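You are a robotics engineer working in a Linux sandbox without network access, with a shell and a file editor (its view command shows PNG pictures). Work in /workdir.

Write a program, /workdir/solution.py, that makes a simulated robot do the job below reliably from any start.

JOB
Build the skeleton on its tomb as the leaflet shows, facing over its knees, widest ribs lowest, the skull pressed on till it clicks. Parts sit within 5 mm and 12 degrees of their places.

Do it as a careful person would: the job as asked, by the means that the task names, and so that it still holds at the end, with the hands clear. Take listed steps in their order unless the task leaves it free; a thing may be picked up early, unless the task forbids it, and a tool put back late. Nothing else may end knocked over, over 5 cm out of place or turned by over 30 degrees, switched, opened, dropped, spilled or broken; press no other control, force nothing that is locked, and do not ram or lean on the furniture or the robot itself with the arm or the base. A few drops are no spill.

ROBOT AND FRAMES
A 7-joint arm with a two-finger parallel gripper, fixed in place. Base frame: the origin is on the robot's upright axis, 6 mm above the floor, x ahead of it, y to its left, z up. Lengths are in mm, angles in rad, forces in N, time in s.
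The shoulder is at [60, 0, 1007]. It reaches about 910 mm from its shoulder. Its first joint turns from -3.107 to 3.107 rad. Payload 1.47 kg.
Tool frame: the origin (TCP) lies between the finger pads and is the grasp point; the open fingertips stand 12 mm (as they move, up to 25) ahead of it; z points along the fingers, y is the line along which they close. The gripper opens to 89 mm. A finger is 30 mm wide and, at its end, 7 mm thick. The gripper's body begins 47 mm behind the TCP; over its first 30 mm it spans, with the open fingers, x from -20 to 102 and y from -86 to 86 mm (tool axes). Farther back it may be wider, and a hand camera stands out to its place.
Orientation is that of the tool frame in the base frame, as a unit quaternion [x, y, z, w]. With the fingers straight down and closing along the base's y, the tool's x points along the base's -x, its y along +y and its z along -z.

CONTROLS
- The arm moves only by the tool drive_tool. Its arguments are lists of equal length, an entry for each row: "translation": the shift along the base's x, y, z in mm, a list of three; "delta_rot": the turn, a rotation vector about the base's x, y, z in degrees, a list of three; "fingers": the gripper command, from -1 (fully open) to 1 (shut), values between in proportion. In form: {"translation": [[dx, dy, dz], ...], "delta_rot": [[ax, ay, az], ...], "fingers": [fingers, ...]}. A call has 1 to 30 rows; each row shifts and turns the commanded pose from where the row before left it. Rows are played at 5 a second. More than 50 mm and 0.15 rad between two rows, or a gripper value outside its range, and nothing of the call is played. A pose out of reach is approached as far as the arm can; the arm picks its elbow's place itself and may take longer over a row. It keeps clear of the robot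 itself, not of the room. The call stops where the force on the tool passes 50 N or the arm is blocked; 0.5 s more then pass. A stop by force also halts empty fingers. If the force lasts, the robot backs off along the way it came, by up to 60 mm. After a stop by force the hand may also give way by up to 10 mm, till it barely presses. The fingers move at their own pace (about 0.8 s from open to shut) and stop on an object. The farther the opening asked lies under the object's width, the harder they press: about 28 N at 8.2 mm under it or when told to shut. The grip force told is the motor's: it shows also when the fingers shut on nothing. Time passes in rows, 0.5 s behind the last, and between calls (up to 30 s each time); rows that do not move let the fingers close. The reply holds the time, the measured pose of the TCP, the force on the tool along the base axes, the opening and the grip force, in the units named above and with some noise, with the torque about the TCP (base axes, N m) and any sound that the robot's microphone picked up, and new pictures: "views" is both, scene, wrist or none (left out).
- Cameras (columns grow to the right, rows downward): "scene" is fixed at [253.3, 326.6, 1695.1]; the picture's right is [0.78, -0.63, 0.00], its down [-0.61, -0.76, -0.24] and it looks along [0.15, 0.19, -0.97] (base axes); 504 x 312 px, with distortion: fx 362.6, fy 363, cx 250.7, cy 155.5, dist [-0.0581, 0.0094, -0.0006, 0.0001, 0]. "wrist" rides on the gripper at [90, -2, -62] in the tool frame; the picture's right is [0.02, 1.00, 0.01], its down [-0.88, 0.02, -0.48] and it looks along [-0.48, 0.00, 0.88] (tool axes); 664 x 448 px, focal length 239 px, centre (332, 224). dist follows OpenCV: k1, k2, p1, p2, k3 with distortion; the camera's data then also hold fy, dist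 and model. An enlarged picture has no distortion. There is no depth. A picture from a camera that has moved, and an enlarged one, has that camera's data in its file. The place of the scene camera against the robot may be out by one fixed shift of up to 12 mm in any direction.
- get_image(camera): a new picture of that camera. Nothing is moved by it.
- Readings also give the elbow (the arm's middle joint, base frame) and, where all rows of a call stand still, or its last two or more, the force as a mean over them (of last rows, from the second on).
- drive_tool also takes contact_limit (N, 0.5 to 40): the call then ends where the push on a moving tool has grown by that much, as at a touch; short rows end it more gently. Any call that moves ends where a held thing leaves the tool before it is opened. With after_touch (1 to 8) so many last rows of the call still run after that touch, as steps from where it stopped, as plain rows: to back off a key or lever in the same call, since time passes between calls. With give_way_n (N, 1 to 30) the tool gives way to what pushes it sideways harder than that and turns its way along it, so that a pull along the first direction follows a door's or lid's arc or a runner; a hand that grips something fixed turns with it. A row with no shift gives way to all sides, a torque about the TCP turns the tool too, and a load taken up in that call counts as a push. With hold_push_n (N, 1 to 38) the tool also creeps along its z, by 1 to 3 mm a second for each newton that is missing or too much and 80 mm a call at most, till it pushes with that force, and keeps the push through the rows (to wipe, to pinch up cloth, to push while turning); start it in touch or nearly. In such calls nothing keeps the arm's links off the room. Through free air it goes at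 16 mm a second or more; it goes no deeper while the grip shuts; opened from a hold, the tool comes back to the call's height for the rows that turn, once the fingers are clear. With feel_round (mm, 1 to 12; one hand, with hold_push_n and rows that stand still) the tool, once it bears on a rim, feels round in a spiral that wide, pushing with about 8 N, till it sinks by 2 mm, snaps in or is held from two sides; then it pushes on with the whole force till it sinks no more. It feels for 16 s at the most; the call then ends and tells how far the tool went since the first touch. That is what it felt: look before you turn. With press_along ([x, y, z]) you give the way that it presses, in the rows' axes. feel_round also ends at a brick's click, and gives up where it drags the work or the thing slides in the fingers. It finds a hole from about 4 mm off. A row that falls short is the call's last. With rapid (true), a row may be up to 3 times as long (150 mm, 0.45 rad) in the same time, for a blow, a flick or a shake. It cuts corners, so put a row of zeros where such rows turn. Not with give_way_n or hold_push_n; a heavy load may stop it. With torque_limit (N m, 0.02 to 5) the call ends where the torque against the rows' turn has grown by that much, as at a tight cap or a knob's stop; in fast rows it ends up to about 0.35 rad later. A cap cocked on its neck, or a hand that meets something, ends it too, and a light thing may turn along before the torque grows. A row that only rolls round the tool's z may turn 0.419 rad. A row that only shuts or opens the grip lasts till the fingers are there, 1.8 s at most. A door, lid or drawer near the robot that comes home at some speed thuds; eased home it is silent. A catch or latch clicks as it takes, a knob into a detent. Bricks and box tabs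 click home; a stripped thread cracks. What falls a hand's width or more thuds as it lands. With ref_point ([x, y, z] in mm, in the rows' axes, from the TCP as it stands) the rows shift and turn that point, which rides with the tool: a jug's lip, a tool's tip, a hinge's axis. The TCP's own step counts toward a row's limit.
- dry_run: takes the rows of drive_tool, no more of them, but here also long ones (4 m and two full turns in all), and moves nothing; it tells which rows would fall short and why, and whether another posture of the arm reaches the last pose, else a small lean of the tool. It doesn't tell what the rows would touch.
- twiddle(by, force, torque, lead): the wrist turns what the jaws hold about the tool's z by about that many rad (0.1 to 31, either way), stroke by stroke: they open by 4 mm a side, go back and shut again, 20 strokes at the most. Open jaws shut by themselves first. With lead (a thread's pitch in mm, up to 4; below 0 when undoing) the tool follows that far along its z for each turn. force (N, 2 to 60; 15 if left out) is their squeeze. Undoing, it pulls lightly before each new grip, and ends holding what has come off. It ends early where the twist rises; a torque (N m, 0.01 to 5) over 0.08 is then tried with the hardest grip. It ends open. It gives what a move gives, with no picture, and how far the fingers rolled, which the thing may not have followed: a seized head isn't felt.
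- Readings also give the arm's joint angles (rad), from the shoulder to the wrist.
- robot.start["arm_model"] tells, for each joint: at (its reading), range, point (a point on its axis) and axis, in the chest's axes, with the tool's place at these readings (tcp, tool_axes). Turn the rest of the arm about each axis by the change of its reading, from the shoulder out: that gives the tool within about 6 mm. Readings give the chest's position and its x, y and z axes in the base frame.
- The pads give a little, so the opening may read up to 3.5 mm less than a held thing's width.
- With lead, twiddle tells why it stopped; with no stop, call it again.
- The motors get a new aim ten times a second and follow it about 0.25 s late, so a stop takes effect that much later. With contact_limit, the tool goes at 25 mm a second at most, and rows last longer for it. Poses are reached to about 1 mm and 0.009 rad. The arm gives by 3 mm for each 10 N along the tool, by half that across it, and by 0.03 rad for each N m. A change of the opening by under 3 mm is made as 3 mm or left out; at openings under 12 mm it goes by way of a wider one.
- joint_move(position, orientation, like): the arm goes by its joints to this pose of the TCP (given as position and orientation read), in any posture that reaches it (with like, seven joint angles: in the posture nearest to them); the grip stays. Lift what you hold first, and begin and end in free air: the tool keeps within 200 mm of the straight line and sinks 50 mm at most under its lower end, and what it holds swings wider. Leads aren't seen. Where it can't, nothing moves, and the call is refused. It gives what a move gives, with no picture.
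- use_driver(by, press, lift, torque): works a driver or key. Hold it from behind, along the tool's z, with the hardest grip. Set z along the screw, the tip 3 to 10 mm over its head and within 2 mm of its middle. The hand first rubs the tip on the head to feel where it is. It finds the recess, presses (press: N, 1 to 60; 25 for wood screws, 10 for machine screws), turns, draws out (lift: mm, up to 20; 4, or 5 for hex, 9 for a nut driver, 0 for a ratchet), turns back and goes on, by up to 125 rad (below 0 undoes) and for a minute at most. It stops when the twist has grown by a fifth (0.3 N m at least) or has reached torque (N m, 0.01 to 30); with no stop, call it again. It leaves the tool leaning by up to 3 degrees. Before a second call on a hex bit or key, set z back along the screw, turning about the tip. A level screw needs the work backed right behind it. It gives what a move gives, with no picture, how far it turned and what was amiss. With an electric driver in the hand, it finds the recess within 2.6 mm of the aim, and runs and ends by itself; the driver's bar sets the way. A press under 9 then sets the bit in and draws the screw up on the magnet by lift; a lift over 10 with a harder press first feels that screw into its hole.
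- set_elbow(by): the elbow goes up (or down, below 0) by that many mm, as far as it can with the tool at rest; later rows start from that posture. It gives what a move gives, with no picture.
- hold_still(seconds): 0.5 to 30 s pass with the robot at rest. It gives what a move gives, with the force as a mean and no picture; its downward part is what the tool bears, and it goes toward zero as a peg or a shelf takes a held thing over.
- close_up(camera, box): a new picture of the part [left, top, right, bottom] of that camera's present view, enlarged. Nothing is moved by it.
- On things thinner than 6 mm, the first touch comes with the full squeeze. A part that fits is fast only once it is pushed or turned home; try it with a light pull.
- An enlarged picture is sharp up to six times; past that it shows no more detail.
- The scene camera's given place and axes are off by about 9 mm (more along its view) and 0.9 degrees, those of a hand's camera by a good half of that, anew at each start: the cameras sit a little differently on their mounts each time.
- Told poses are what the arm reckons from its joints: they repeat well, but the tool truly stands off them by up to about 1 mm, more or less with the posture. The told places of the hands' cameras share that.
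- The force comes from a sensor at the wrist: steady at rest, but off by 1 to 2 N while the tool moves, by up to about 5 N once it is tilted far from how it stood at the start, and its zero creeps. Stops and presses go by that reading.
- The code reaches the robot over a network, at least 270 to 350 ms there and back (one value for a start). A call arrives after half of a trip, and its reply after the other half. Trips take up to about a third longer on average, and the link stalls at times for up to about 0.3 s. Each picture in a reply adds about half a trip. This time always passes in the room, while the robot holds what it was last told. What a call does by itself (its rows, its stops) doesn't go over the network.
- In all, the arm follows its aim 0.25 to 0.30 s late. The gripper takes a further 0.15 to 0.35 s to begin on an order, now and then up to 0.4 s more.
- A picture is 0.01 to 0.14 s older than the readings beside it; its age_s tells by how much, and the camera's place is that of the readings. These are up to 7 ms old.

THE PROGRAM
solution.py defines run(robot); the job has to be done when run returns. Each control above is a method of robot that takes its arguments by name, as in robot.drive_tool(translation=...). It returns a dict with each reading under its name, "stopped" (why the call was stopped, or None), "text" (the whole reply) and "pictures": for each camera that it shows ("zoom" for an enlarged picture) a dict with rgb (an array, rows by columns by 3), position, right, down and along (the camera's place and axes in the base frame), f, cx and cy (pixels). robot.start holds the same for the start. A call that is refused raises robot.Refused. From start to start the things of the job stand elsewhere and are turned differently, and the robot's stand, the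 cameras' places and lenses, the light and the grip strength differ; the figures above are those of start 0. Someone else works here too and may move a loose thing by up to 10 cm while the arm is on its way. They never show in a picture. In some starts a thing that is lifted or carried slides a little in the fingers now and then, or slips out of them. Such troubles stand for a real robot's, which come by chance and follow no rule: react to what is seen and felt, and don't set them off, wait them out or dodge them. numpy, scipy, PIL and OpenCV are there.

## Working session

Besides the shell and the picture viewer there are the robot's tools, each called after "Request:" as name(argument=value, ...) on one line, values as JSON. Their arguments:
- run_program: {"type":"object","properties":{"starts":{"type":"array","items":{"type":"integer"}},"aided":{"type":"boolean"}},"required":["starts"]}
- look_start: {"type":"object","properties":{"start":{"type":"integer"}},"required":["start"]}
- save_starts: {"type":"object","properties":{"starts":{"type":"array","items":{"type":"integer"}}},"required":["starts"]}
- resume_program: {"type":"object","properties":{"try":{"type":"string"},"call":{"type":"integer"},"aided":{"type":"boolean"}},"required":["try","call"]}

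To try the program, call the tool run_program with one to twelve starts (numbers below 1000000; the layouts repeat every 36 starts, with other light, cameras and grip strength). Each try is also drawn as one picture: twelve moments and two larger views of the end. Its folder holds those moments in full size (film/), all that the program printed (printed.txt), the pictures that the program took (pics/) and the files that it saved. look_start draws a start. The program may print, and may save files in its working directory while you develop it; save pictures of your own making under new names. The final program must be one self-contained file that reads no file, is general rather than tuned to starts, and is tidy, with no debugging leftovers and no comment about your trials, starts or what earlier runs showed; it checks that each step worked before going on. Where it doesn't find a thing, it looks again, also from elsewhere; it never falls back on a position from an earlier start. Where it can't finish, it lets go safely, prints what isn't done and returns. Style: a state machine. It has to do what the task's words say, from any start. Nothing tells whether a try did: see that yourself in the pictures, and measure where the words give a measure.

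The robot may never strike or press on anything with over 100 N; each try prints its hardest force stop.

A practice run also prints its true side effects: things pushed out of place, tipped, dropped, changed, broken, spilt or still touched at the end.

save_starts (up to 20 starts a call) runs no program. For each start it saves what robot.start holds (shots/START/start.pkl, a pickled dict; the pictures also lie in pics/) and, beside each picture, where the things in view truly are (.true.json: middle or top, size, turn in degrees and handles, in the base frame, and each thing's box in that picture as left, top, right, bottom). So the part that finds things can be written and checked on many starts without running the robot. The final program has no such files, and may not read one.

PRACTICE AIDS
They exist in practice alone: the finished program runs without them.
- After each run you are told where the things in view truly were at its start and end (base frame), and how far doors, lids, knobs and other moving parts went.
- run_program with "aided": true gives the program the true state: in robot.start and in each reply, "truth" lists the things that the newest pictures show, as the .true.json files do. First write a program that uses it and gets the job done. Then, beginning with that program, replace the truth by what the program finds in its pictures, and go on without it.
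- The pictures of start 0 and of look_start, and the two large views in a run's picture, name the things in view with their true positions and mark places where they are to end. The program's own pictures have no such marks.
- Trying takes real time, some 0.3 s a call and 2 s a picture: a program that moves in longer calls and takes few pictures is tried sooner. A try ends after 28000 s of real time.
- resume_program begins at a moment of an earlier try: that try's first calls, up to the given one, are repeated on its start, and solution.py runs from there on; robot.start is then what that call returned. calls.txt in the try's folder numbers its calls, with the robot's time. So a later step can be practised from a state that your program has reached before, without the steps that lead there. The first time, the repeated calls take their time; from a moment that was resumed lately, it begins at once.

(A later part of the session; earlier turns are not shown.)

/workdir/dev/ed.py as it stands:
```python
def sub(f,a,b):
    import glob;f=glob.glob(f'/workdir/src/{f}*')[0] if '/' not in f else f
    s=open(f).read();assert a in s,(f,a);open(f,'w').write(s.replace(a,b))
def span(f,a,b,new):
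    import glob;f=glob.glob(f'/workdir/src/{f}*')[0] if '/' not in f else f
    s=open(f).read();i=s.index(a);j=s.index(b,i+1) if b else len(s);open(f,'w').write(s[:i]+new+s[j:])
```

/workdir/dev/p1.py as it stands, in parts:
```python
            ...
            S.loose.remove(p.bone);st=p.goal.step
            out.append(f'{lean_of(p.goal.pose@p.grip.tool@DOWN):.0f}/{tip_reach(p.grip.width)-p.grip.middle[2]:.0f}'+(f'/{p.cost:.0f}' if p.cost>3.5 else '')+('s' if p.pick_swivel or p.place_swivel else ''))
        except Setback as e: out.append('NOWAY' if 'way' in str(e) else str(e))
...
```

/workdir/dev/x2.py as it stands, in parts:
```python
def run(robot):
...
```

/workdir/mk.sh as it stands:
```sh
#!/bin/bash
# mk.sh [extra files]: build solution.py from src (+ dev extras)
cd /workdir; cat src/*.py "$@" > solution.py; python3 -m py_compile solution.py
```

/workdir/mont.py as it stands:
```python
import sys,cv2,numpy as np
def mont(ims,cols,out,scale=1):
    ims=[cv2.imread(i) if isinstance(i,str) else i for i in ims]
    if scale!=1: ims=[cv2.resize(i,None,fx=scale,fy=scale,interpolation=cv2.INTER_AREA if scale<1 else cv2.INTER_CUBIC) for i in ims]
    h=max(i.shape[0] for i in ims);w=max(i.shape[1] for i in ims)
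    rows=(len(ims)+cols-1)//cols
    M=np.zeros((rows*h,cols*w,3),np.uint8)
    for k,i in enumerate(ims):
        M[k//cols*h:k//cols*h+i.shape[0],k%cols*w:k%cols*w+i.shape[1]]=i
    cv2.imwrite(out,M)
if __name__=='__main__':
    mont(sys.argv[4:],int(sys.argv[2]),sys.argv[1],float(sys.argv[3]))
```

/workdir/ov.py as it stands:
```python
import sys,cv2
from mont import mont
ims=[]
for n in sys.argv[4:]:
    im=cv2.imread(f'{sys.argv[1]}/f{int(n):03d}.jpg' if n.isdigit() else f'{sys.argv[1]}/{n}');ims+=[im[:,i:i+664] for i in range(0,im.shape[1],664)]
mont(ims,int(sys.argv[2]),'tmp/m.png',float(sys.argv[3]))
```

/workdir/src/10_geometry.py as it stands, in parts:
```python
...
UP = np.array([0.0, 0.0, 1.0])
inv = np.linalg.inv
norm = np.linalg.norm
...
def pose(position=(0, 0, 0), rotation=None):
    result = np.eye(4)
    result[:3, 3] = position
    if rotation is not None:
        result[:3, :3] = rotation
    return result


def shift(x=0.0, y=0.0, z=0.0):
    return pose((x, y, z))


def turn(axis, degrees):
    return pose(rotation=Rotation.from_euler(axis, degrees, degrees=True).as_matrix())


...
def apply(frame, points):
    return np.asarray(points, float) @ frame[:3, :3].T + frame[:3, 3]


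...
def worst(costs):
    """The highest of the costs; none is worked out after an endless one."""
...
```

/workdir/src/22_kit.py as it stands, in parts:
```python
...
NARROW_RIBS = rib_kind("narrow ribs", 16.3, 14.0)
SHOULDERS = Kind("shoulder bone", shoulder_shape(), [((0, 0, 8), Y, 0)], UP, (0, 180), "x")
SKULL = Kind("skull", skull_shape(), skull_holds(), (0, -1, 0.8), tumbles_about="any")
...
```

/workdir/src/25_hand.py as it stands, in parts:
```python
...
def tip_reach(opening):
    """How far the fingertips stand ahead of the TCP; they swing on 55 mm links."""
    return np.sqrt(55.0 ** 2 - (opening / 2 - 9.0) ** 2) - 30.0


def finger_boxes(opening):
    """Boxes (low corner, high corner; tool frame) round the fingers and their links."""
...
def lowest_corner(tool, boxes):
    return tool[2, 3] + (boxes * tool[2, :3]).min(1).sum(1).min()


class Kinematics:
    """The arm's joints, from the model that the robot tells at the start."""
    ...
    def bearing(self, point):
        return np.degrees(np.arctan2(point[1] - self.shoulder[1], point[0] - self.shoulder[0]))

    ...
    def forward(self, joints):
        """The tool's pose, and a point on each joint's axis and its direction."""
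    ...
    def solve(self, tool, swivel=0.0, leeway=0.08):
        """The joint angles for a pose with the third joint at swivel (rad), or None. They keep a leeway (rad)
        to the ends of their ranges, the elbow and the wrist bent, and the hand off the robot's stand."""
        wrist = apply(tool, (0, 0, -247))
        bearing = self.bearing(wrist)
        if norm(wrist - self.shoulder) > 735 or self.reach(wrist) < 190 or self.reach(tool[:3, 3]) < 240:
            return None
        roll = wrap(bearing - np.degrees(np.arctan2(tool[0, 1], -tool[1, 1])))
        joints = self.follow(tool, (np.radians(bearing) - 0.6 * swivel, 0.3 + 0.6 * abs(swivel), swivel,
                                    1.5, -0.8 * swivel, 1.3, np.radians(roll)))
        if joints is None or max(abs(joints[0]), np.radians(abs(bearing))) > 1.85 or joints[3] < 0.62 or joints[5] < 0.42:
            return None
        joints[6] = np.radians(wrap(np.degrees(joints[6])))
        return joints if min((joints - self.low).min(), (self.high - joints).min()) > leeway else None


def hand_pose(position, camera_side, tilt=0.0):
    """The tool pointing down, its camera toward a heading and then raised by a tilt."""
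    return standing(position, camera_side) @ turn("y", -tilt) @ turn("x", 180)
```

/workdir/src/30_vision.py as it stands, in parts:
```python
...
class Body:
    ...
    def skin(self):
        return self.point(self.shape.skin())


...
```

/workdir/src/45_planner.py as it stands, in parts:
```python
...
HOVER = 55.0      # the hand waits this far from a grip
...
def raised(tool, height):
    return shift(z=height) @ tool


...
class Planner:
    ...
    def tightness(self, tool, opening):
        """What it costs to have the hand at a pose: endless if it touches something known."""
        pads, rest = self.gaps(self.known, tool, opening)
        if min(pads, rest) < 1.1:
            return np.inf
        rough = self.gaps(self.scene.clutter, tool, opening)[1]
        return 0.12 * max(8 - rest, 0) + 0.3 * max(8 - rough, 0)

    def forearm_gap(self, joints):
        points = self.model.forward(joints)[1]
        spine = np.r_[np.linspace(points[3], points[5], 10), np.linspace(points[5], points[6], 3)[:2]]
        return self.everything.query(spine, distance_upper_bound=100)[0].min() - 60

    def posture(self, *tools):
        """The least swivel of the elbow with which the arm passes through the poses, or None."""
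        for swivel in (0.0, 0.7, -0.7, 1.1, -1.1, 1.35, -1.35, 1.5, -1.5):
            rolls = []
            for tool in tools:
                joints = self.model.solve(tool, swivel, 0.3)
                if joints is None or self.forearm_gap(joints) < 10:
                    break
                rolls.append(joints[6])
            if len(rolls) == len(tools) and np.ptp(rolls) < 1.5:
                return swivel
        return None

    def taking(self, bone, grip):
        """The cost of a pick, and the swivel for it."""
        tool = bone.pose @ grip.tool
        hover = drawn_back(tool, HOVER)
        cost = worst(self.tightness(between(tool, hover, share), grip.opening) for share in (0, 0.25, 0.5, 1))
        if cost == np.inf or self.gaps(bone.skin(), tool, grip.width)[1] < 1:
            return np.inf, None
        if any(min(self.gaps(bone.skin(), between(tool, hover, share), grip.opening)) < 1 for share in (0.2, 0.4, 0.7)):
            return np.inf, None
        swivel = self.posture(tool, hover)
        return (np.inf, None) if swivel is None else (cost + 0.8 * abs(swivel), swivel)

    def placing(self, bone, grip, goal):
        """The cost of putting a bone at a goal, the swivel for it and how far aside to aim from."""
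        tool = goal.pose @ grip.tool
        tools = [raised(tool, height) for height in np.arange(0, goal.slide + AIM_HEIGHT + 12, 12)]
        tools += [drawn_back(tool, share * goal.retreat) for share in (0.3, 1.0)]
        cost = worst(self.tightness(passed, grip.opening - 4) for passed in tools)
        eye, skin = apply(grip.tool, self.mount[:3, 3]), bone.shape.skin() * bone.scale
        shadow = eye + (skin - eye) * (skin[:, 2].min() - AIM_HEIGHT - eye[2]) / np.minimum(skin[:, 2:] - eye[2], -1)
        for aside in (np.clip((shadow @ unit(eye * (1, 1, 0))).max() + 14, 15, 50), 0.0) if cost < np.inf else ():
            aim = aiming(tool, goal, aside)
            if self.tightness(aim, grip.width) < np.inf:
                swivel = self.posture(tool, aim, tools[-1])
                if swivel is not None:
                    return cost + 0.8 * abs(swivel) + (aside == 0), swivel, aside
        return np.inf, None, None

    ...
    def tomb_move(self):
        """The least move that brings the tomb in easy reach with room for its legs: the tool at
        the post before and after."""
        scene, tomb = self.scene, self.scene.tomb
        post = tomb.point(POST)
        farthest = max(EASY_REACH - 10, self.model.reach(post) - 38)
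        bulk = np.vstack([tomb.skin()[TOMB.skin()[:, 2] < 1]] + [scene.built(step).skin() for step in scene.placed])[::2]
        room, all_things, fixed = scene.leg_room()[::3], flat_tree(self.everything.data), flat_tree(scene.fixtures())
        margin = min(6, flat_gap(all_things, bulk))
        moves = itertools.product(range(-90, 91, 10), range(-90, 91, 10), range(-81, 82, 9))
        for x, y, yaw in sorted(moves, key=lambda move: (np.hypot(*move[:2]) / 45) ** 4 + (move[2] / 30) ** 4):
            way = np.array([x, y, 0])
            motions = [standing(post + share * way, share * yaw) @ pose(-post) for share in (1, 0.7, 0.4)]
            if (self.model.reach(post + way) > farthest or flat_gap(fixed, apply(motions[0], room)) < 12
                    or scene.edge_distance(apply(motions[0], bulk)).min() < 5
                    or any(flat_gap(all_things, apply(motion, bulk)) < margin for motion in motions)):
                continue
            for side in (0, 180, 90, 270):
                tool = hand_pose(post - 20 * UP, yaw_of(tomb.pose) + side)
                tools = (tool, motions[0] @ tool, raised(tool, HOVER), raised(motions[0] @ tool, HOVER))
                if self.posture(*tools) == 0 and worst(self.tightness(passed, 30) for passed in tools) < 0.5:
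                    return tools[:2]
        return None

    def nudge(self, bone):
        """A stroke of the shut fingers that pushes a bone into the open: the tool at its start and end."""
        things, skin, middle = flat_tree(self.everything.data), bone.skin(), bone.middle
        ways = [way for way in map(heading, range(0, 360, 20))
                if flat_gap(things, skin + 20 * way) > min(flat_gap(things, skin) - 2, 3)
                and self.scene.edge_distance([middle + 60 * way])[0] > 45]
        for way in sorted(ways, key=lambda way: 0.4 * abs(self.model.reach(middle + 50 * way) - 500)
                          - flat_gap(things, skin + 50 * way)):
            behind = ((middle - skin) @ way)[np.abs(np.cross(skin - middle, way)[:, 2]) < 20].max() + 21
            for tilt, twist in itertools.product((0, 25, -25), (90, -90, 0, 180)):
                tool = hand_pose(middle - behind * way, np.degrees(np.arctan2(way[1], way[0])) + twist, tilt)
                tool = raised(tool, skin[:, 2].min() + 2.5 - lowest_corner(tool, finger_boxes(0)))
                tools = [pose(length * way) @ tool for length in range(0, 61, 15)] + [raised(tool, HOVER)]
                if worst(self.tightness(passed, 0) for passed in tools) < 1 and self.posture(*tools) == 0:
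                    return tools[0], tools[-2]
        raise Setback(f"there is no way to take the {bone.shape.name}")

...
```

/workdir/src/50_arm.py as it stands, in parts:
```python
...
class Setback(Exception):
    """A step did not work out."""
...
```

```bash
cd /workdir/dev && cat > e.py <<'EOF'
from ed import *
sub('25',''' > 1.85 or joints[3] < 0.62 or joints[5] < 0.42:''',''' > 1.85 or joints[3] < 0.62:''')
sub('25','the elbow and the wrist bent,','the elbow bent,')
span('45','    def posture(','    def taking(','''    def posture(self, *tools):
        """The cost of passing through the poses and the least swivel of the elbow for it. A wrist
        that is about straight is the last resort."""
        for bend, swivel in itertools.product((0.42, -1.2), (0.0, 0.7, -0.7, 1.1, -1.1, 1.35, -1.35, 1.5, -1.5)):
            rolls = []
            for tool in tools:
                joints = self.model.solve(tool, swivel, 0.3)
                if joints is None or joints[5] < bend or self.forearm_gap(joints) < 10:
                    break
                rolls.append(joints[6])
            if len(rolls) == len(tools) and np.ptp(rolls) < 1.0:
                return 0.8 * abs(swivel) + 3 * (bend < 0), swivel
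        return np.inf, None

''')
sub('45','''        swivel = self.posture(tool, hover)
        return (np.inf, None) if swivel is None else (cost + 0.8 * abs(swivel), swivel)''','''        strain, swivel = self.posture(tool, hover)
        return cost + strain, swivel''')
sub('45','''                swivel = self.posture(tool, aim, tools[-1])
                if swivel is not None:
                    return cost + 0.8 * abs(swivel) + (aside == 0), swivel, aside''','''                strain, swivel = self.posture(tool, aim, tools[-1])
                if strain < np.inf:
                    return cost + strain + (aside == 0), swivel, aside''')
sub('45','if self.posture(*tools) == 0 and','if self.posture(*tools)[0] == 0 and')
sub('45','and self.posture(*tools) == 0:','and self.posture(*tools)[1] == 0:')
sub('45','for length in range(0, 61, 15)','for length in range(0, 76, 15)')
sub('22','[((0, 0, 8), Y, 0)], UP','[((x, 0, 8), Y, abs(x) / 9) for x in (0, 34, -34)], UP')
EOF
python3 e.py; sed -i "s/+('s' if p.pick_swivel/+('D' if p.goal.cost else '')+('s' if p.pick_swivel/" p1.py; cat > pa.sh <<'EOF'
cd /workdir/dev; (timeout 570 python3 p1.py 0 1 2 3 4 5 6 7 8 9 10 11 > ../tmp/a.txt &  timeout 570 python3 p1.py 12 13 14 15 16 17 18 19 20 21 22 23 > ../tmp/b.txt; wait); cat ../tmp/a.txt ../tmp/b.txt
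EOF
bash pa.sh
```

```text
0 r619 5/6 5/6 40/10s 40/4 40/4 5/6 0/7 0/7 5/5 10/14 0/11 5/14 31s
1 r475 ASIDE:vert 5/7 5/6 40/9 40/5 40/5 15/4 5/7 0/8 5/6 10/14s 0/11 5/14 36s
2 r644 5/4/6s 5/3s 40/12 40/5 35/5 25/6 5/7 0/8 NOWAY 0/14 0/11 0/14 40s
3 r486 5/6 5/6 45/11s 40/5 35/5 15/6 5/6 5/6 0/7 0/14 0/11 0/14 27s
4 r632 5/7 5/6 35/9s 40/5 10/5/8D 20/5 5/7 5/7 0/7 0/14 20/11/4 5/14s 150s
5 r576 5/6 5/6 40/8s 40/5 30/5 20/6 5/6 5/6 0/7 0/14 0/11 0/14 37s
6 r577 ASIDE:vert 0/5 0/5 5/6/11D 40/5 35/5 20/6 5/7 5/7 0/7 10/14 5/11 0/14 40s
7 r438 5/7 5/6 30/7 40/5 0/8/9D 45/5/6 5/7 5/7 5/6 10/14s 0/11 0/14 41s
8 r541 TOMB(28,0,s0.96) 5/6 5/6 40/9/4s 35/4 30/5 5/6 0/7 0/7 0/6 0/14s 0/11 0/14s 57s
9 r452 5/5 5/5 40/9 35/4 25/5 5/6 0/7 5/6 0/6 0/14 0/14 0/14 36s
10 r537 TOMB(46,27,s1.08) 5/7 5/7 40/9/5 40/6 40/6 25/6 5/7 10/6 0/7 5/14 20/11 0/14 51s
12 r559 5/5 5/5 40/10 35/4 25/5 5/6 0/7 0/7 0/6 5/14 5/14 0/14 33s
13 r540 ASIDE:shou 5/5 5/5 45/13 35/4 25/5 5/6 0/7 0/7 0/6 0/14 0/11s 0/14 50s
14 r522 5/7 0/5 35/8 40/5 40/5 15/6 5/7 5/7 5/6 0/14 0/8s 0/14 54s
15 r564 5/6 5/5 45/11s 35/4 30/5 5/6 0/7 0/7 0/6 0/14 0/11 0/14 35s
16 r627 5/7 5/6 40/12 40/5 35/5 10/6 5/7 5/6 0/7 0/14 5/11 0/14 34s
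17 r501 ASIDE:narr 5/7s 5/7s 40/9 40/5 35/5 30/6 0/8 5/7 0/7 0/14 5/11 0/14 29s
18 r507 ASIDE:wide 0/5 5/6 10/8/11D 40/5 35/5 15/6s 5/7 5/7 0/7 5/5 5/11 0/14 40s
19 r467 5/6 5/6 30/6s 40/5 35/5 15/6 15/6 5/6 5/5 0/14 0/11 5/14s 54s
20 r592 5/5 5/5 35/7s 35/4 25/5 5/6 5/6 0/7 0/6 0/14 0/14/5 8/14/4 67s
21 r526 TOMB(36,0,s1.02) 5/6 5/6 35/8 40/5 45/5 20/6 5/7 5/7 0/7 0/14s 0/8s 0/14 50s
22 r568 5/6 0/4 35/9 40/5 35/5 15/5 5/7 5/7 0/7 10/14s 0/11 0/14 30s
23 r472 5/5 5/5 40/10 35/4 30/5 5/6 0/7 0/7 0/6 15/14s 5/11 0/14 24s
```

```bash
cd /workdir/dev && cat > e.py <<'EOF'
from ed import *
span('45','''            for tilt, twist in itertools.product((0, 25, -25), (90''','''        raise Setback(f"there is no way to take''','''            for roll, tilt, twist in itertools.product((0, 15, -15), (0, 25, -25), (90, -90, 0, 180)):
                side = np.degrees(np.arctan2(way[1], way[0])) + twist
                tool = hand_pose(middle - behind * way, side, tilt) @ turn("x", roll) @ shift(z=-tip_reach(0))
                tool = raised(tool, skin[:, 2].min() + 2.5 - lowest_corner(tool, finger_boxes(0)))
                tools = [pose(length * way) @ tool for length in range(0, 76, 15)] + [raised(tool, HOVER)]
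                if worst(self.tightness(passed, 0) for passed in tools) < 1 and self.posture(*tools)[0] < np.inf:
                    return tools[0], tools[-2]
''')
EOF
python3 e.py; python3 p1.py 2 & python3 -c "
import cProfile,pstats,sys,runpy
sys.argv=['p1.py','4'];cProfile.run('runpy.run_path(\"p1.py\",run_name=\"__main__\")','/tmp/prof');pstats.Stats('/tmp/prof').sort_stats('cumtime').print_stats(22)" | cut -c1-150; wait
```

```text
2 r644 5/4/6s 5/3s 40/12 40/5 35/5 25/6 5/7 0/8 NUDGE 10/5/6 0/14 0/11 0/14 38s
4 r632 5/7 5/6 35/9s 40/5 10/5/8D 20/5 5/7 5/7 0/7 0/14 20/11/4 5/14s 179s
Mon Jan  4 04:56:26 2027    /tmp/prof

         158873060 function calls (158820064 primitive calls) in 182.366 seconds

   Ordered by: cumulative time
   List reduced from 2701 to 22 due to restriction <22>

   ncalls  tottime  percall  cumtime  percall filename:lineno(function)
    550/1    0.006    0.000  182.505  182.505 {built-in method builtins.exec}
        1    0.000    0.000  182.505  182.505 <string>:1(<module>)
        1    0.000    0.000  182.505  182.505 <frozen runpy>:269(run_path)
        1    0.000    0.000  182.497  182.497 <frozen runpy>:91(_run_module_code)
        1    0.000    0.000  182.497  182.497 <frozen runpy>:65(_run_code)
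        1    0.001    0.001  182.496  182.496 p1.py:1(<module>)
       12    0.000    0.000  178.803   14.900 /workdir/src/70_builder.py:87(choose)
       29    0.745    0.026  178.622    6.159 /workdir/src/45_planner.py:164(plan)
       12    0.036    0.003  170.779   14.232 /workdir/src/70_builder.py:287(plan_step)
    10486    0.096    0.000  123.293    0.012 /workdir/src/45_planner.py:136(taking)
    10265    0.198    0.000   98.851    0.010 /workdir/src/45_planner.py:122(posture)
   146581    0.651    0.000   96.552    0.001 /workdir/src/25_hand.py:92(solve)
    31971    8.156    0.000   93.913    0.003 /workdir/src/25_hand.py:79(follow)
   117198    0.596    0.000   68.792    0.001 /workdir/src/45_planner.py:102(gaps)
    48633    0.119    0.000   58.624    0.001 /workdir/src/45_planner.py:109(tightness)
   468792    0.424    0.000   57.558    0.000 /workdir/src/45_planner.py:105(<genexpr>)
    14960    0.040    0.000   55.400    0.004 /workdir/src/10_geometry.py:72(worst)
   351594   35.969    0.000   54.426    0.000 /workdir/src/25_hand.py:31(gap_to_boxes)
     4474    0.197    0.000   46.284    0.010 /workdir/src/45_planner.py:148(placing)
    40775    0.056    0.000   38.851    0.001 /workdir/src/45_planner.py:140(<genexpr>)
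   401336    8.772    0.000   32.534    0.000 /workdir/src/10_geometry.py:54(rotation_between)
   411943   19.742    0.000   24.423    0.000 /workdir/src/25_hand.py:67(forward)
```

```bash
cd /workdir/dev && cat > e.py <<'EOF'
from ed import *
sub('25','''        bearing = self.bearing(wrist)
        if norm(wrist - self.shoulder) > 735 or''','''        bearing, (x, y, z) = self.bearing(wrist), (self.shoulder - wrist) @ tool[:3, :3]
        if np.hypot(np.hypot(x, y) - 76, z) > 647 or''')
EOF
python3 e.py; cat > t.py <<'EOF'
from lib import *
M=Kinematics(pickle.load(open('/workdir/shots/8/start.pkl','rb')))
t,P,A=M.forward(np.array([0,1,0,.62,0,1,0.]));print(apply(inv(t),P[5:]),norm(P[5]-P[1]))
EOF
python3 t.py; python3 p1.py 4 20; cd ..; ./mk.sh dev/dbg.py
```

```text
[[ -75.95   -0.04 -246.76]
 [   0.03   -0.07 -149.8 ]] 644.9229520363759
4 r632 5/7 5/6 35/9s 40/5 10/5/8D 20/5 5/7 5/7 0/7 0/14 20/11/4 5/14s 85s
20 r592 5/5 5/5 35/7s 35/4 25/5 5/6 5/6 0/7 0/6 0/14 0/14/5 8/14/4 47s
```

Request:
run_program(starts=[1,2,3,4,6,7])

```text
start 1: the program ran to its end; ended at 808 s after 433 calls; force stops 0; side effects: none; picture: runs/024_start1/film.png
truly, at the start (base frame, mm): stone tomb middle [257.0, 416.0, 831.0], turned -26.0 degrees; pelvis middle [435.0, 271.0, 746.0], turned 153.0 degrees; vertebra middle [447.0, 565.0, 741.0], turned -20.0 degrees; vertebra middle [235.0, 349.0, 741.0], turned 122.0 degrees; wide rib ring middle [539.0, 483.0, 743.0], turned -63.0 degrees; middle rib ring middle [471.0, 403.0, 743.0], turned 92.0 degrees; narrow rib ring middle [331.0, 322.0, 743.0], turned -84.0 degrees; shoulder bone middle [354.0, 515.0, 742.0], turned 61.0 degrees; skeleton leg middle [148.0, 626.0, 783.0], turned -46.0 degrees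; skeleton arm middle [223.0, 668.0, 838.0], turned -46.0 degrees; skeleton leg middle [184.0, 589.0, 783.0], turned -46.0 degrees; skeleton arm middle [258.0, 701.0, 838.0], turned -46.0 degrees; skull middle [303.0, 544.0, 760.0], turned -134.0 degrees; limb holder middle [226.0, 665.0, 773.0], turned -46.0 degrees
truly, at the end (base frame, mm): stone tomb middle [257.0, 416.0, 831.0], turned -26.0 degrees; pelvis middle [264.0, 429.0, 821.0], turned -26.0 degrees; vertebra middle [263.0, 430.0, 838.0], turned 64.0 degrees; wide rib ring middle [257.0, 415.0, 863.0], turned -25.0 degrees; middle rib ring middle [258.0, 417.0, 878.0], turned -25.0 degrees; narrow rib ring middle [258.0, 418.0, 893.0], turned -26.0 degrees; shoulder bone middle [264.0, 429.0, 908.0], turned -26.0 degrees; skeleton leg middle [214.0, 380.0, 783.0], turned -26.0 degrees; skeleton arm middle [318.0, 403.0, 943.0], turned -26.0 degrees; skeleton leg middle [255.0, 360.0, 783.0], turned -26.0 degrees; skeleton arm middle [209.0, 455.0, 942.0], turned 154.0 degrees; skull middle [262.0, 426.0, 941.0], turned -25.0 degrees; limb holder middle [225.0, 664.0, 773.0], turned -46.0 degrees; pumpkin knob middle [134.0, 716.0, 750.0], turned -172.0 degrees
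All bones are on the tomb and the skull has clicked.

start 2: the program ran to its end; ended at 10172 s after 4789 calls; force stops 0; side effects: none; picture: runs/024_start2/film.png
truly, at the start (base frame, mm): stone tomb middle [643.0, 305.0, 822.0], turned 115.0 degrees; pelvis middle [322.0, 293.0, 740.0], turned -85.0 degrees; vertebra middle [378.0, 208.0, 736.0], turned -139.0 degrees; vertebra middle [484.0, 290.0, 736.0], turned 13.0 degrees; wide rib ring middle [481.0, 104.0, 737.0], turned -108.0 degrees; middle rib ring middle [553.0, 173.0, 737.0], turned 52.0 degrees; narrow rib ring middle [423.0, 180.0, 737.0], turned 141.0 degrees; shoulder bone middle [706.0, 233.0, 737.0], turned -156.0 degrees; skeleton leg middle [307.0, 410.0, 776.0], turned -31.0 degrees; skeleton arm middle [365.0, 468.0, 829.0], turned -31.0 degrees; skeleton leg middle [349.0, 385.0, 776.0], turned -31.0 degrees; skeleton arm middle [388.0, 507.0, 829.0], turned -31.0 degrees; skull middle [411.0, 334.0, 754.0], turned -155.0 degrees; limb holder middle [368.0, 466.0, 766.0], turned -31.0 degrees; pumpkin knob middle [337.0, 606.0, 745.0], turned 147.0 degrees
truly, at the end (base frame, mm): stone tomb middle [643.0, 305.0, 822.0], turned 115.0 degrees; pelvis middle [630.0, 299.0, 813.0], turned -65.0 degrees; vertebra middle [630.0, 299.0, 840.0], turned 25.0 degrees; vertebra middle [630.0, 299.0, 829.0], turned -154.0 degrees; wide rib ring middle [643.0, 305.0, 853.0], turned 115.0 degrees; middle rib ring middle [642.0, 305.0, 867.0], turned -65.0 degrees; narrow rib ring middle [641.0, 304.0, 882.0], turned 115.0 degrees; shoulder bone middle [630.0, 299.0, 896.0], turned -65.0 degrees; skeleton leg middle [696.0, 306.0, 776.0], turned 115.0 degrees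; skeleton arm middle [365.0, 468.0, 829.0], turned -31.0 degrees; skeleton leg middle [678.0, 345.0, 776.0], turned 115.0 degrees; skeleton arm middle [388.0, 507.0, 829.0], turned -31.0 degrees; skull middle [124.0, 142.0, 67.0], turned -82.0 degrees; limb holder middle [368.0, 466.0, 766.0], turned -31.0 degrees; pumpkin knob middle [337.0, 606.0, 745.0], turned 147.0 degrees; battery candle middle [334.0, 716.0, 767.0], turned 132.0 degrees
CARRY: the arm was stopped on its way
CARRY: the arm was stopped on its way
CHOOSE: no skull is found
CHOOSE: no skull is found
CHOOSE: no skull is found
CHOOSE: no skull is found
CHOOSE: no skull is found
CHOOSE: no skull is found
CHOOSE: no skull is found
CHOOSE: no skull is found
CHOOSE: no skull is found
Not done: skull, arm, arm, the skull's click

start 3: the program ran to its end; ended at 767 s after 391 calls; force stops 0; side effects: none; picture: runs/024_start3/film.png
truly, at the start (base frame, mm): stone tomb middle [284.0, 417.0, 825.0], turned -58.0 degrees; pelvis middle [408.0, 513.0, 746.0], turned -96.0 degrees; vertebra middle [477.0, 409.0, 742.0], turned -109.0 degrees; vertebra middle [299.0, 252.0, 742.0], turned 137.0 degrees; wide rib ring middle [528.0, 339.0, 743.0], turned 163.0 degrees; middle rib ring middle [359.0, 538.0, 743.0], turned 35.0 degrees; narrow rib ring middle [180.0, 327.0, 743.0], turned 127.0 degrees; shoulder bone middle [399.0, 283.0, 743.0], turned 172.0 degrees; skeleton leg middle [189.0, 527.0, 781.0], turned -34.0 degrees; skeleton arm middle [249.0, 580.0, 831.0], turned -34.0 degrees; skeleton leg middle [229.0, 501.0, 781.0], turned -34.0 degrees; skeleton arm middle [273.0, 616.0, 831.0], turned -34.0 degrees; skull middle [138.0, 437.0, 759.0], turned -166.0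 degrees
truly, at the end (base frame, mm): stone tomb middle [285.0, 417.0, 825.0], turned -58.0 degrees; pelvis middle [297.0, 424.0, 816.0], turned 121.0 degrees; vertebra middle [297.0, 424.0, 831.0], turned 121.0 degrees; vertebra middle [297.0, 424.0, 842.0], turned 121.0 degrees; wide rib ring middle [284.0, 417.0, 854.0], turned -58.0 degrees; middle rib ring middle [286.0, 418.0, 868.0], turned -58.0 degrees; narrow rib ring middle [287.0, 419.0, 882.0], turned -58.0 degrees; shoulder bone middle [296.0, 425.0, 896.0], turned -58.0 degrees; skeleton leg middle [234.0, 410.0, 781.0], turned -58.0 degrees; skeleton arm middle [325.0, 377.0, 928.0], turned -58.0 degrees; skeleton leg middle [255.0, 375.0, 781.0], turned -58.0 degrees; skeleton arm middle [267.0, 472.0, 928.0], turned 122.0 degrees; skull middle [294.0, 423.0, 926.0], turned -59.0 degrees; skeleton leaflet middle [520.0, 620.0, 878.0], turned -41.0 degrees
All bones are on the tomb and the skull has clicked.

start 4: the program ran to its end; ended at 1006 s after 513 calls; force stops 0; side effects: none; picture: runs/024_start4/film.png
truly, at the start (base frame, mm): stone tomb middle [538.0, 410.0, 825.0], turned -133.0 degrees; pelvis middle [430.0, 385.0, 742.0], turned 145.0 degrees; vertebra middle [668.0, 336.0, 737.0], turned -43.0 degrees; vertebra middle [440.0, 516.0, 737.0], turned -163.0 degrees; wide rib ring middle [384.0, 321.0, 739.0], turned 132.0 degrees; middle rib ring middle [439.0, 216.0, 739.0], turned -120.0 degrees; narrow rib ring middle [274.0, 495.0, 739.0], turned 106.0 degrees; shoulder bone middle [474.0, 295.0, 739.0], turned -49.0 degrees; skeleton leg middle [336.0, 574.0, 778.0], turned -52.0 degrees; skeleton arm middle [413.0, 607.0, 832.0], turned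 -52.0 degrees; skeleton leg middle [367.0, 534.0, 778.0], turned -52.0 degrees; skeleton arm middle [449.0, 636.0, 832.0], turned -52.0 degrees; skull middle [221.0, 596.0, 756.0], turned 143.0 degrees; limb holder middle [415.0, 604.0, 768.0], turned -52.0 degrees
truly, at the end (base frame, mm): stone tomb middle [538.0, 410.0, 825.0], turned -133.0 degrees; pelvis middle [550.0, 400.0, 816.0], turned -133.0 degrees; vertebra middle [549.0, 400.0, 832.0], turned -43.0 degrees; wide rib ring middle [538.0, 410.0, 856.0], turned -134.0 degrees; middle rib ring middle [540.0, 409.0, 871.0], turned -134.0 degrees; narrow rib ring middle [540.0, 408.0, 885.0], turned -134.0 degrees; shoulder bone middle [549.0, 400.0, 900.0], turned -133.0 degrees; skeleton leg middle [518.0, 460.0, 779.0], turned -133.0 degrees; skeleton arm middle [589.0, 443.0, 933.0], turned 47.0 degrees; skeleton leg middle [488.0, 428.0, 779.0], turned -133.0 degrees; skeleton arm middle [509.0, 357.0, 933.0], turned -133.0 degrees; skull middle [547.0, 402.0, 932.0], turned -134.0 degrees; limb holder middle [516.0, 578.0, 768.0], turned -83.0 degrees; pumpkin knob middle [366.0, 735.0, 746.0], turned 98.0 degrees; battery candle middle [289.0, 827.0, 767.0], turned -175.0 degrees; skeleton leaflet middle [713.0, 646.0, 872.0], turned -42.0 degrees
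GRIP: the fingers did not close on the shoulder bone
APPROACH: the arm is no longer as it was
All bones are on the tomb and the skull has clicked.

start 6: the program ran to its end; ended at 763 s after 403 calls; force stops 0; side effects: none; picture: runs/024_start6/film.png
truly, at the start (base frame, mm): stone tomb middle [436.0, 419.0, 842.0], turned -63.0 degrees; pelvis middle [534.0, 498.0, 760.0], turned 60.0 degrees; vertebra middle [361.0, 341.0, 755.0], turned 16.0 degrees; vertebra middle [420.0, 114.0, 755.0], turned 130.0 degrees; wide rib ring middle [496.0, 241.0, 757.0], turned -6.0 degrees; middle rib ring middle [417.0, 185.0, 757.0], turned 160.0 degrees; narrow rib ring middle [397.0, 267.0, 757.0], turned 169.0 degrees; shoulder bone middle [647.0, 311.0, 756.0], turned -8.0 degrees; skeleton leg middle [302.0, 569.0, 796.0], turned -71.0 degrees; skeleton arm middle [384.0, 576.0, 849.0], turned -71.0 degrees; skeleton leg middle [318.0, 522.0, 796.0], turned -71.0 degrees; skeleton arm middle [427.0, 591.0, 849.0], turned -71.0 degrees; skull middle [255.0, 418.0, 773.0], turned -162.0 degrees; battery candle middle [223.0, 686.0, 788.0], turned 143.0 degrees
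truly, at the end (base frame, mm): stone tomb middle [436.0, 419.0, 842.0], turned -63.0 degrees; pelvis middle [449.0, 426.0, 833.0], turned -63.0 degrees; vertebra middle [449.0, 426.0, 849.0], turned 26.0 degrees; wide rib ring middle [436.0, 419.0, 873.0], turned -63.0 degrees; middle rib ring middle [437.0, 420.0, 888.0], turned -63.0 degrees; narrow rib ring middle [438.0, 421.0, 902.0], turned -63.0 degrees; shoulder bone middle [449.0, 426.0, 916.0], turned -63.0 degrees; skeleton leg middle [382.0, 416.0, 796.0], turned -63.0 degrees; skeleton arm middle [475.0, 374.0, 950.0], turned -63.0 degrees; skeleton leg middle [402.0, 378.0, 796.0], turned -63.0 degrees; skeleton arm middle [422.0, 478.0, 950.0], turned 117.0 degrees; skull middle [446.0, 424.0, 948.0], turned -63.0 degrees; limb holder middle [384.0, 572.0, 786.0], turned -71.0 degrees; battery candle middle [223.0, 686.0, 788.0], turned 143.0 degrees; pumpkin knob middle [289.0, 695.0, 765.0], turned 163.0 degrees
All bones are on the tomb and the skull has clicked.

start 7: the program ran to its end; ended at 793 s after 402 calls; force stops 0; side effects: none; picture: runs/024_start7/film.png
truly, at the start (base frame, mm): stone tomb middle [264.0, 398.0, 836.0], turned 102.0 degrees; pelvis middle [424.0, 355.0, 751.0], turned 8.0 degrees; vertebra middle [233.0, 668.0, 746.0], turned -66.0 degrees; vertebra middle [496.0, 426.0, 746.0], turned 15.0 degrees; wide rib ring middle [265.0, 284.0, 748.0], turned -104.0 degrees; middle rib ring middle [80.0, 573.0, 748.0], turned 118.0 degrees; narrow rib ring middle [424.0, 222.0, 748.0], turned 93.0 degrees; shoulder bone middle [169.0, 337.0, 747.0], turned -28.0 degrees; skeleton leg middle [140.0, 515.0, 788.0], turned -43.0 degrees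; skeleton arm middle [212.0, 561.0, 842.0], turned -43.0 degrees; skeleton leg middle [178.0, 480.0, 788.0], turned -43.0 degrees; skeleton arm middle [243.0, 596.0, 842.0], turned -43.0 degrees; skull middle [350.0, 567.0, 765.0], turned -12.0 degrees; limb holder middle [214.0, 558.0, 778.0], turned -43.0 degrees; pumpkin knob middle [142.0, 639.0, 754.0], turned 127.0 degrees
truly, at the end (base frame, mm): stone tomb middle [264.0, 398.0, 836.0], turned 102.0 degrees; pelvis middle [250.0, 395.0, 826.0], turned 102.0 degrees; vertebra middle [249.0, 395.0, 854.0], turned -79.0 degrees; vertebra middle [250.0, 395.0, 842.0], turned 13.0 degrees; wide rib ring middle [264.0, 398.0, 867.0], turned 102.0 degrees; middle rib ring middle [263.0, 398.0, 882.0], turned 103.0 degrees; narrow rib ring middle [261.0, 397.0, 897.0], turned 102.0 degrees; shoulder bone middle [249.0, 394.0, 911.0], turned -78.0 degrees; skeleton leg middle [318.0, 387.0, 788.0], turned 102.0 degrees; skeleton arm middle [262.0, 336.0, 946.0], turned -78.0 degrees; skeleton leg middle [309.0, 431.0, 788.0], turned 102.0 degrees; skeleton arm middle [237.0, 453.0, 946.0], turned 102.0 degrees; skull middle [253.0, 396.0, 944.0], turned 103.0 degrees
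All bones are on the tomb and the skull has clicked.
```

```bash
cd /workdir && tail -qn1 runs/024_*/log.txt && grep -n "STOP\|KEY\|!!" runs/024_start2/log.txt | head -12 | cut -c1-250; awk '/CHOOSE step 6/{f=1} f' runs/024_start2/log.txt | grep -v "travel.*()" | head -150 | grep -v "measure_hold\|drive True" | cut -c1-230 | head -90
```

```text
END 807s calls 433 cpu 71
END 10172s calls 4789 cpu 3221
END 766s calls 391 cpu 64
END 1005s calls 512 cpu 155
END 763s calls 402 cpu 69
END 793s calls 402 cpu 79
202:   STOP the held thing left the tool; the commanded pose is now the measured one
203:   KEY c253 heard : thud
205:  !! Setback('the arm was stopped on its way')
362:   STOP the held thing left the tool; the commanded pose is now the measured one
363:   KEY c493 heard : thud
365:  !! Setback('the arm was stopped on its way')
367:   KEY c494 heard : thud
522:  !! Setback('no skull is found')
681:  !! Setback('no skull is found')
841:  !! Setback('no skull is found')
999:  !! Setback('no skull is found')
1159:  !! Setback('no skull is found')
[484s c244] CHOOSE step 6
   plan middle ribs w 49.2 mid [ 0.   0.  16.1] lean 5/5 sw 0.0/0.0 aside 42 to 6 cost 1.77 x [ 0.  -1.   0.1]
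[484s c244] APPROACH step 6
     travel [629. 336. 945.] -> [550. 175. 810.] lean 5 (0.0,) want [ 0.36  0.36  0.    2.07 -0.12  0.67  1.13] got [ 0.36  0.36 -0.    2.08 -0.12  0.67  1.13] c247
   fit#62 measure_loose middle ribs 0.90 d [ 0.1 -0.3  0.2] r [0.  0.  0.1] 
[492s c248] GRIP step 6
[500s c251] CARRY step 6
   STOP the held thing left the tool; the commanded pose is now the measured one
   KEY c253 heard : thud
     travel [554. 173. 776.] -> [605. 288. 952.] lean 5 (0.0,) want [ 0.49  0.44  0.    1.52 -0.    1.1   0.05] got [ 0.47  0.37 -0.01  1.52 -0.02  1.19  0.27] c253
  !! Setback('the arm was stopped on its way')
[505s c253] RECOVER step 6
[511s c256] SURVEY step 6
   fit#63 find_tomb tomb 0.93 d [-0.3  0.1  0. ] r [ 0.  0. -0.] 
   spot [593.1 251.  729.9] middle ribs 0.81 [593.  262.6 739.5] yaw -130 lean 90
   cpu 7.1
[582s c304] CHOOSE step 6
   cpu 6.4
[582s c304] NUDGE step 6
[614s c310] SURVEY step 6
   fit#64 find_tomb tomb 0.95 d [0.  0.1 0. ] r [ 0.   0.  -0.2] 
   spot [569.1 307.  729.9] middle ribs 0.80 [570.9 307.8 730.5] yaw -112 lean 0
   cpu 6.9
[686s c358] CHOOSE step 6
   plan middle ribs w 42.7 mid [ 5.   0.  17.4] lean 5/5 sw 0.0/0.0 aside 24 to 6 cost 5.01 x [-0.9  0.5  0.1]
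[686s c358] APPROACH step 6
     travel [ 520.  -16. 1020.] -> [548. 306. 811.] lean 5 (0.0,) want [ 0.56  0.49  0.    1.88  0.01  0.69 -0.12] got [ 0.55  0.49  0.02  1.88  0.    0.69 -0.1 ] c361
   fit#65 measure_loose middle ribs 0.94 d [ 0.  -0.6  0.1] r [ 0.   0.  -0.1] 
[698s c362] GRIP step 6
[707s c365] CARRY step 6
     travel [553. 308. 776.] -> [645. 335. 952.] lean 5 (0.0,) want [ 0.55  0.93  0.    0.69 -0.07  1.58  2.21] got [ 0.55  0.93 -0.01  0.69 -0.06  1.57  2.21] c368
[714s c368] AIM step 6
   fit#68 measure_tomb tomb 0.96 d [-0.3 -0.5  0. ] r [0.  0.  0.2] 
[714s c370] INSERT step 6
[728s c377] RELEASE step 6
   fit#73 release middle ribs 0.89 d [-0.3 -0.2  1.7] r [-1.4  2.7 -0.2] 
[734s c380] CHOOSE step 7
   plan narrow ribs w 38.5 mid [ 0.   0.  16.1] lean 0/0 sw 0.0/0.0 aside 37 to 7 cost 1.80 x [ 0. -1.  0.]
[734s c380] APPROACH step 7
     travel [643. 318. 951.] -> [424. 182. 810.] lean 0 (0.0,) want [ 0.46  0.07  0.    2.47 -0.    0.6  -0.43] got [ 0.4   0.07  0.06  2.46 -0.    0.61 -0.43] c384
   fit#74 measure_loose narrow ribs 0.94 d [ 0.3 -0.3  0.2] r [ 0.   0.  -0.1] 
[743s c385] GRIP step 7
[752s c388] CARRY step 7
     travel [425. 182. 775.] -> [610. 289. 952.] lean 0 (0.0,) want [ 0.49  0.54  0.    1.35 -0.    1.25  0.05] got [ 0.47  0.54  0.02  1.35 -0.01  1.25  0.06] c391
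[758s c391] AIM step 7
[758s c392] ADAPT step 7
[758s c392] CARRY step 7
     travel [610. 290. 952.] -> [604. 287. 951.] lean 0 (0.0,) want [ 0.49  0.51  0.    1.4  -0.    1.22  0.05] got [ 0.47  0.51  0.02  1.4  -0.01  1.22  0.06] c395
[764s c395] AIM step 7
   fit#86 measure_tomb tomb 0.92 d [0.3 0.1 0. ] r [0. 0. 0.] 
[764s c397] INSERT step 7
[777s c404] RELEASE step 7
   fit#91 release narrow ribs 0.93 d [0.3 0.5 1.5] r [-0.8  1.6 -0.1] 
[782s c407] CHOOSE step 8
[782s c407] NUDGE step 8
[803s c413] SURVEY step 8
   fit#92 find_tomb tomb 1.00 d [-0.5 -0.2  0. ] r [ 0.   0.  -0.1] 
   spot [625.1 195.  729.9] shoulder bone 0.94 [650.8 211.5 730.2] yaw 33 lean 0
   cpu 7.2
[880s c462] CHOOSE step 8
   plan shoulder bone w 16.8 mid [ 0.   0.  19.4] lean 5/5 sw 0.0/0.0 aside 50 to 8 cost 5.72 x [1.  0.  0.1]
[880s c462] APPROACH step 8
     travel [ 311.  320. 1020.] -> [616. 189. 813.] lean 5 (0.0,) want [ 0.32  0.52  0.    1.82  0.03  0.72 -0.28] got [ 0.32  0.52  0.    1.82  0.03  0.72 -0.28] c465
   fit#93 measure_loose shoulder bone 0.98 d [ 0.  -0.4  0.2] r [ 0.  0. -0.] 
[891s c466] GRIP step 8
[899s c469] CARRY step 8
     travel [620. 191. 777.] -> [667. 220. 954.] lean 5 (0.0,) want [ 0.32  0.67  0.    1.14  0.09  1.35 -1.71] got [ 0.3   0.67  0.02  1.14  0.07  1.35 -1.7 ] c472
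[906s c472] AIM step 8
   fit#96 measure_tomb tomb 0.95 d [0.3 0.4 0. ] r [0. 0. 0.] 
[906s c474] INSERT step 8
[918s c481] RELEASE step 8
   fit#101 release shoulder bone 0.95 d [0.2 0.5 0.8] r [-0.4  0.4 -0.2] 
[924s c484] CHOOSE step 9
   plan skull w 41.2 mid [0.  0.  9.8] lean 0/0 sw 0.0/0.0 aside 29 to 9 cost 0.43 x [ 0. -1.  0.]
[924s c484] APPROACH step 9
     travel [649. 262. 969.] -> [411. 334. 823.] lean 0 (0.0,) want [ 0.76  0.26  0.    2.17 -0.    0.72 -1.24] got [ 0.69  0.26  0.07  2.17 -0.03  0.71 -1.22] c487
   fit#102 measure_loose skull 0.90 d [0.4 0.1 0.1] r [0.  0.  0.1] 
[930s c488] GRIP step 9
[939s c491] CARRY step 9
   STOP the held thing left the tool; the commanded pose is now the measured one
   KEY c493 heard : thud
     travel [411. 334. 789.] -> [607. 288. 964.] lean 0 (0.0,) want [0.48 0.53 0.   1.33 0.   1.29 0.05] got [ 0.65  0.2   0.02  1.69 -0.01  1.27 -0.82] c493
  !! Setback('the arm was stopped on its way')
[943s c493] RECOVER step 9
   KEY c494 heard : thud
[950s c496] SURVEY step 9
   fit#103 find_tomb tomb 0.90 d [0.4 0.3 0. ] r [ 0.  0. -0.] 
   spot [765.1 327.  729.9] skull 0.23 [743.2 333.3 737.7] yaw 38 lean 61
   spot [901.1 535.  729.9] skull 0.00 [919.1 494.7 729.9] yaw -130 lean 0
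   spot [665.1 695.  729.9] skull 0.17 [633.6 730.4 741.6] yaw -167 lean 81
```

```bash
cd /workdir && grep -B8 -A3 '!!' runs/024_start4/log.txt | cut -c1-200; grep -h "STOP\|KEY\|ADAPT" runs/024_start[13467]/log.txt | cut -c1-200
```

```text
[555s c281] CHOOSE step 8
   plan shoulder bone w 18.3 mid [ 0.  0. 18.] lean 0/0 sw 0.0/0.0 aside 50 to 8 cost 1.90 x [-1.  0.  0.]
[555s c281] APPROACH step 8
     travel [534. 415. 957.] -> [473. 295. 812.] lean 0 (0.0,) want [ 0.62  0.34  0.    2.08 -0.    0.72  1.48] got [ 0.66  0.34 -0.04  2.08  0.02  0.72  1.46] c284
   fit#80 measure_loose shoulder bone 0.98 d [ 0.1 -0.3  0. ] r [0. 0. 0.] 
[562s c285] GRIP step 8
   drive True err [-0.1 -0.7  0.4] F [ 0.2  0.3 -0.1] op 29.1
   drive True err [-0.1 -0.7  0.4] F [ 0.5  0.6 -0.5] op 0.0
  !! Setback('the fingers did not close on the shoulder bone')
[568s c287] RECOVER step 8
   drive True err [-0.1 -0.7  0.4] F [ 0.6  0.6 -0.5] op 0.0
   drive True err [-0.3 -0.9  0.3] F [ 0.2  0.1 -0.6] op 29.7
--
[856s c426] RELEASE step 10
   drive True err [-0.2  0.3  0.1] F [ 0.9  0.8 -0.8] op 19.2
   fit#153 release arm 0.87 d [ 0.5  0.6 -0.8] r [-4.1  3.  -0.1] 
[862s c429] CHOOSE step 10
   plan arm w 10.6 mid [ 0.   0.  10.9] lean 23/20 sw 0.0/0.0 aside 17 to 10 cost 0.77 x [-0.9  0.   0.3]
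[862s c429] APPROACH step 10
     travel [ 584.  438. 1015.] -> [474. 603. 898.] lean 23 (0.0,) want [ 0.85  1.08  0.    0.64  0.41  1.36 -1.46] got [ 0.83  1.08  0.05  0.64  0.36  1.36 -1.45] c432
   fit#154 measure_loose arm 0.12 d [ 2.  -2.5 -0. ] r [-0.5 -1.7  0.7] 
  !! Setback('the arm is no longer as it was')
[873s c433] RECOVER step 10
   drive True err [ 0.  -0.1  0.1] F [ 0.8  0.7 -1.5] op 21.9
   drive True err [ 0.  -0.1  0.1] F [ 0.8  0.7 -1.5] op 33.3
[237s c133] ADAPT step 0
[251s c145] ADAPT step 0
   KEY c358 stopped in row 3 : the force on the tool changed by as much as was asked; the commanded pose now lies on the row's line, as far along as the tool got
   KEY c359 stopped in row 3 : the force on the tool changed by as much as was asked; the commanded pose now lies on the row's line, as far along as the tool got
   KEY c374 heard : snap
   KEY c210 stopped in row 13 : the force on the tool changed by as much as was asked; the commanded pose now lies on the row's line, as far along as the tool got
   KEY c333 heard : snap
   KEY c395 heard : snap
   KEY c406 heard : thud
[832s c410] ADAPT step 10
[838s c414] ADAPT step 10
   KEY c342 heard : snap
   KEY c178 stopped in row 24 : the force on the tool changed by as much as was asked; the commanded pose now lies on the row's line, as far along as the tool got
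[457s c221] ADAPT step 5
   KEY c303 stopped in row 7 : the force on the tool changed by as much as was asked; the commanded pose now lies on the row's line, as far along as the tool got
   KEY c328 stopped in row 4 : the force on the tool changed by as much as was asked; the commanded pose now lies on the row's line, as far along as the tool got
   KEY c329 stopped in row 4 : the force on the tool changed by as much as was asked; the commanded pose now lies on the row's line, as far along as the tool got
   KEY c344 heard : snap
```

```bash
cd /workdir && awk '/c39[5-9]/{f=1} f' runs/024_start4/log.txt | head -62 | cut -c1-170 | awk '!/measure_hold arm 0\.[0-6]/'; sed -n 400,408p runs/024_start4/calls.txt; python3 ov.py runs/024_start2 3 0.8 62 65 66
```

```text
   KEY c395 heard : snap
[767s c397] CHOOSE step 10
   cpu 72.8
   plan arm w 11.6 mid [-5.   0.  10.9] lean 13/16 sw 0.0/-0.7 aside 15 to 11 cost 6.19 x [-1.   0.  -0.3]
[767s c397] APPROACH step 10
     travel [ 549.  400. 1013.] -> [408. 604. 912.] lean 13 (0.0,) want [ 1.12  0.97  0.    0.75 -0.22  1.44 -1.06] got [ 1.11  0.98  0.04  0.74 -0.26  1.45 -1.04] c400
   fit#100 measure_loose arm 0.96 d [ 0.6 -0.2  0.1] r [-0.8 -1.6  0.5] 
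[804s c401] GRIP step 10
   drive True err [0.2 0.3 0.2] F [ 1.1  1.3 -0.7] op 22.8
   drive True err [-0.2 -0.4  0.7] F [ 1.6  2.1 -0.1] op 10.5
[812s c404] CARRY step 10
   KEY c406 heard : thud
     travel [417. 598. 879.] -> [605. 458. 988.] lean 16 (-0.7,) want [ 1.04  0.79 -0.7   1.05  0.66  1.24  2.74] got [ 0.98  0.76 -0.58  1.05  0.57  1.22  2.77] c409
[832s c409] AIM step 10
   fit#105 measure_hold arm 0.70 d [0.8 3.  0.4] r [-4.   0.1  2.2] 
[832s c410] ADAPT step 10
[832s c410] CARRY step 10
     travel [606. 457. 989.] -> [602. 456. 984.] lean 40 (-1.1,) want [ 1.55  0.73 -1.1   1.65  1.24  0.65  2.28] got [ 1.49  0.66 -0.99  1.66  1.14  0.59  2.33] c413
[838s c413] AIM step 10
400 803.6 s drive_tool
401 803.9 s close_up
402 807.6 s drive_tool
403 810.1 s drive_tool
404 811.8 s drive_tool
405 814.4 s drive_tool
406 819.9 s drive_tool
407 824.9 s drive_tool
408 830.0 s drive_tool
```

View /workdir/tmp/m.png

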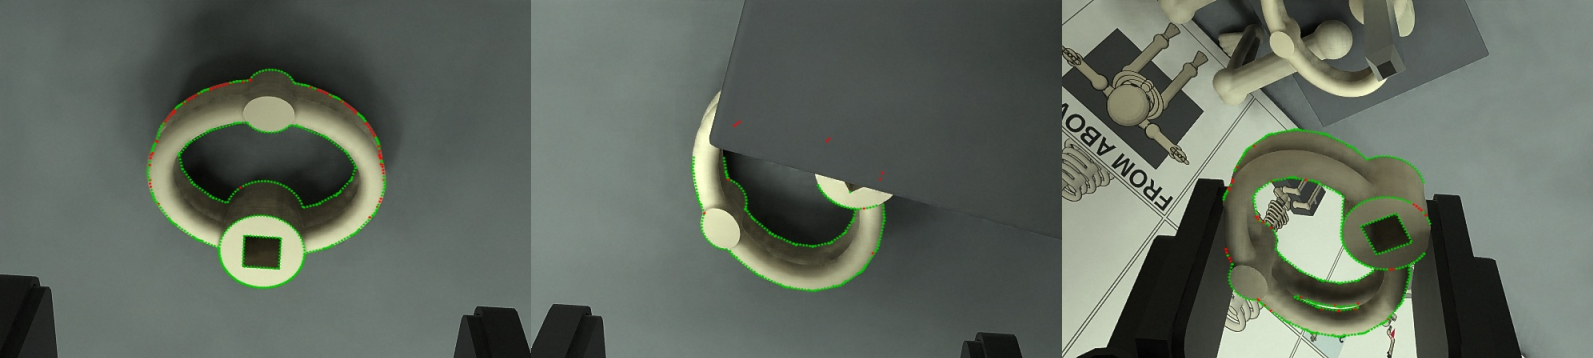

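```bash
cd /workdir && cat > solution.py <<'EOF'
def run(robot):
    r=robot.hold_still(seconds=0.5);print(r['position'],r['mean force'],r['wrist_torque'])
    r=robot.get_image(camera='wrist');print([(t['name'],t['centre']) for t in r['truth'] if 'holder' in t['name'] or 'arm' in t['name']])
EOF
```

```text
(no output)
```

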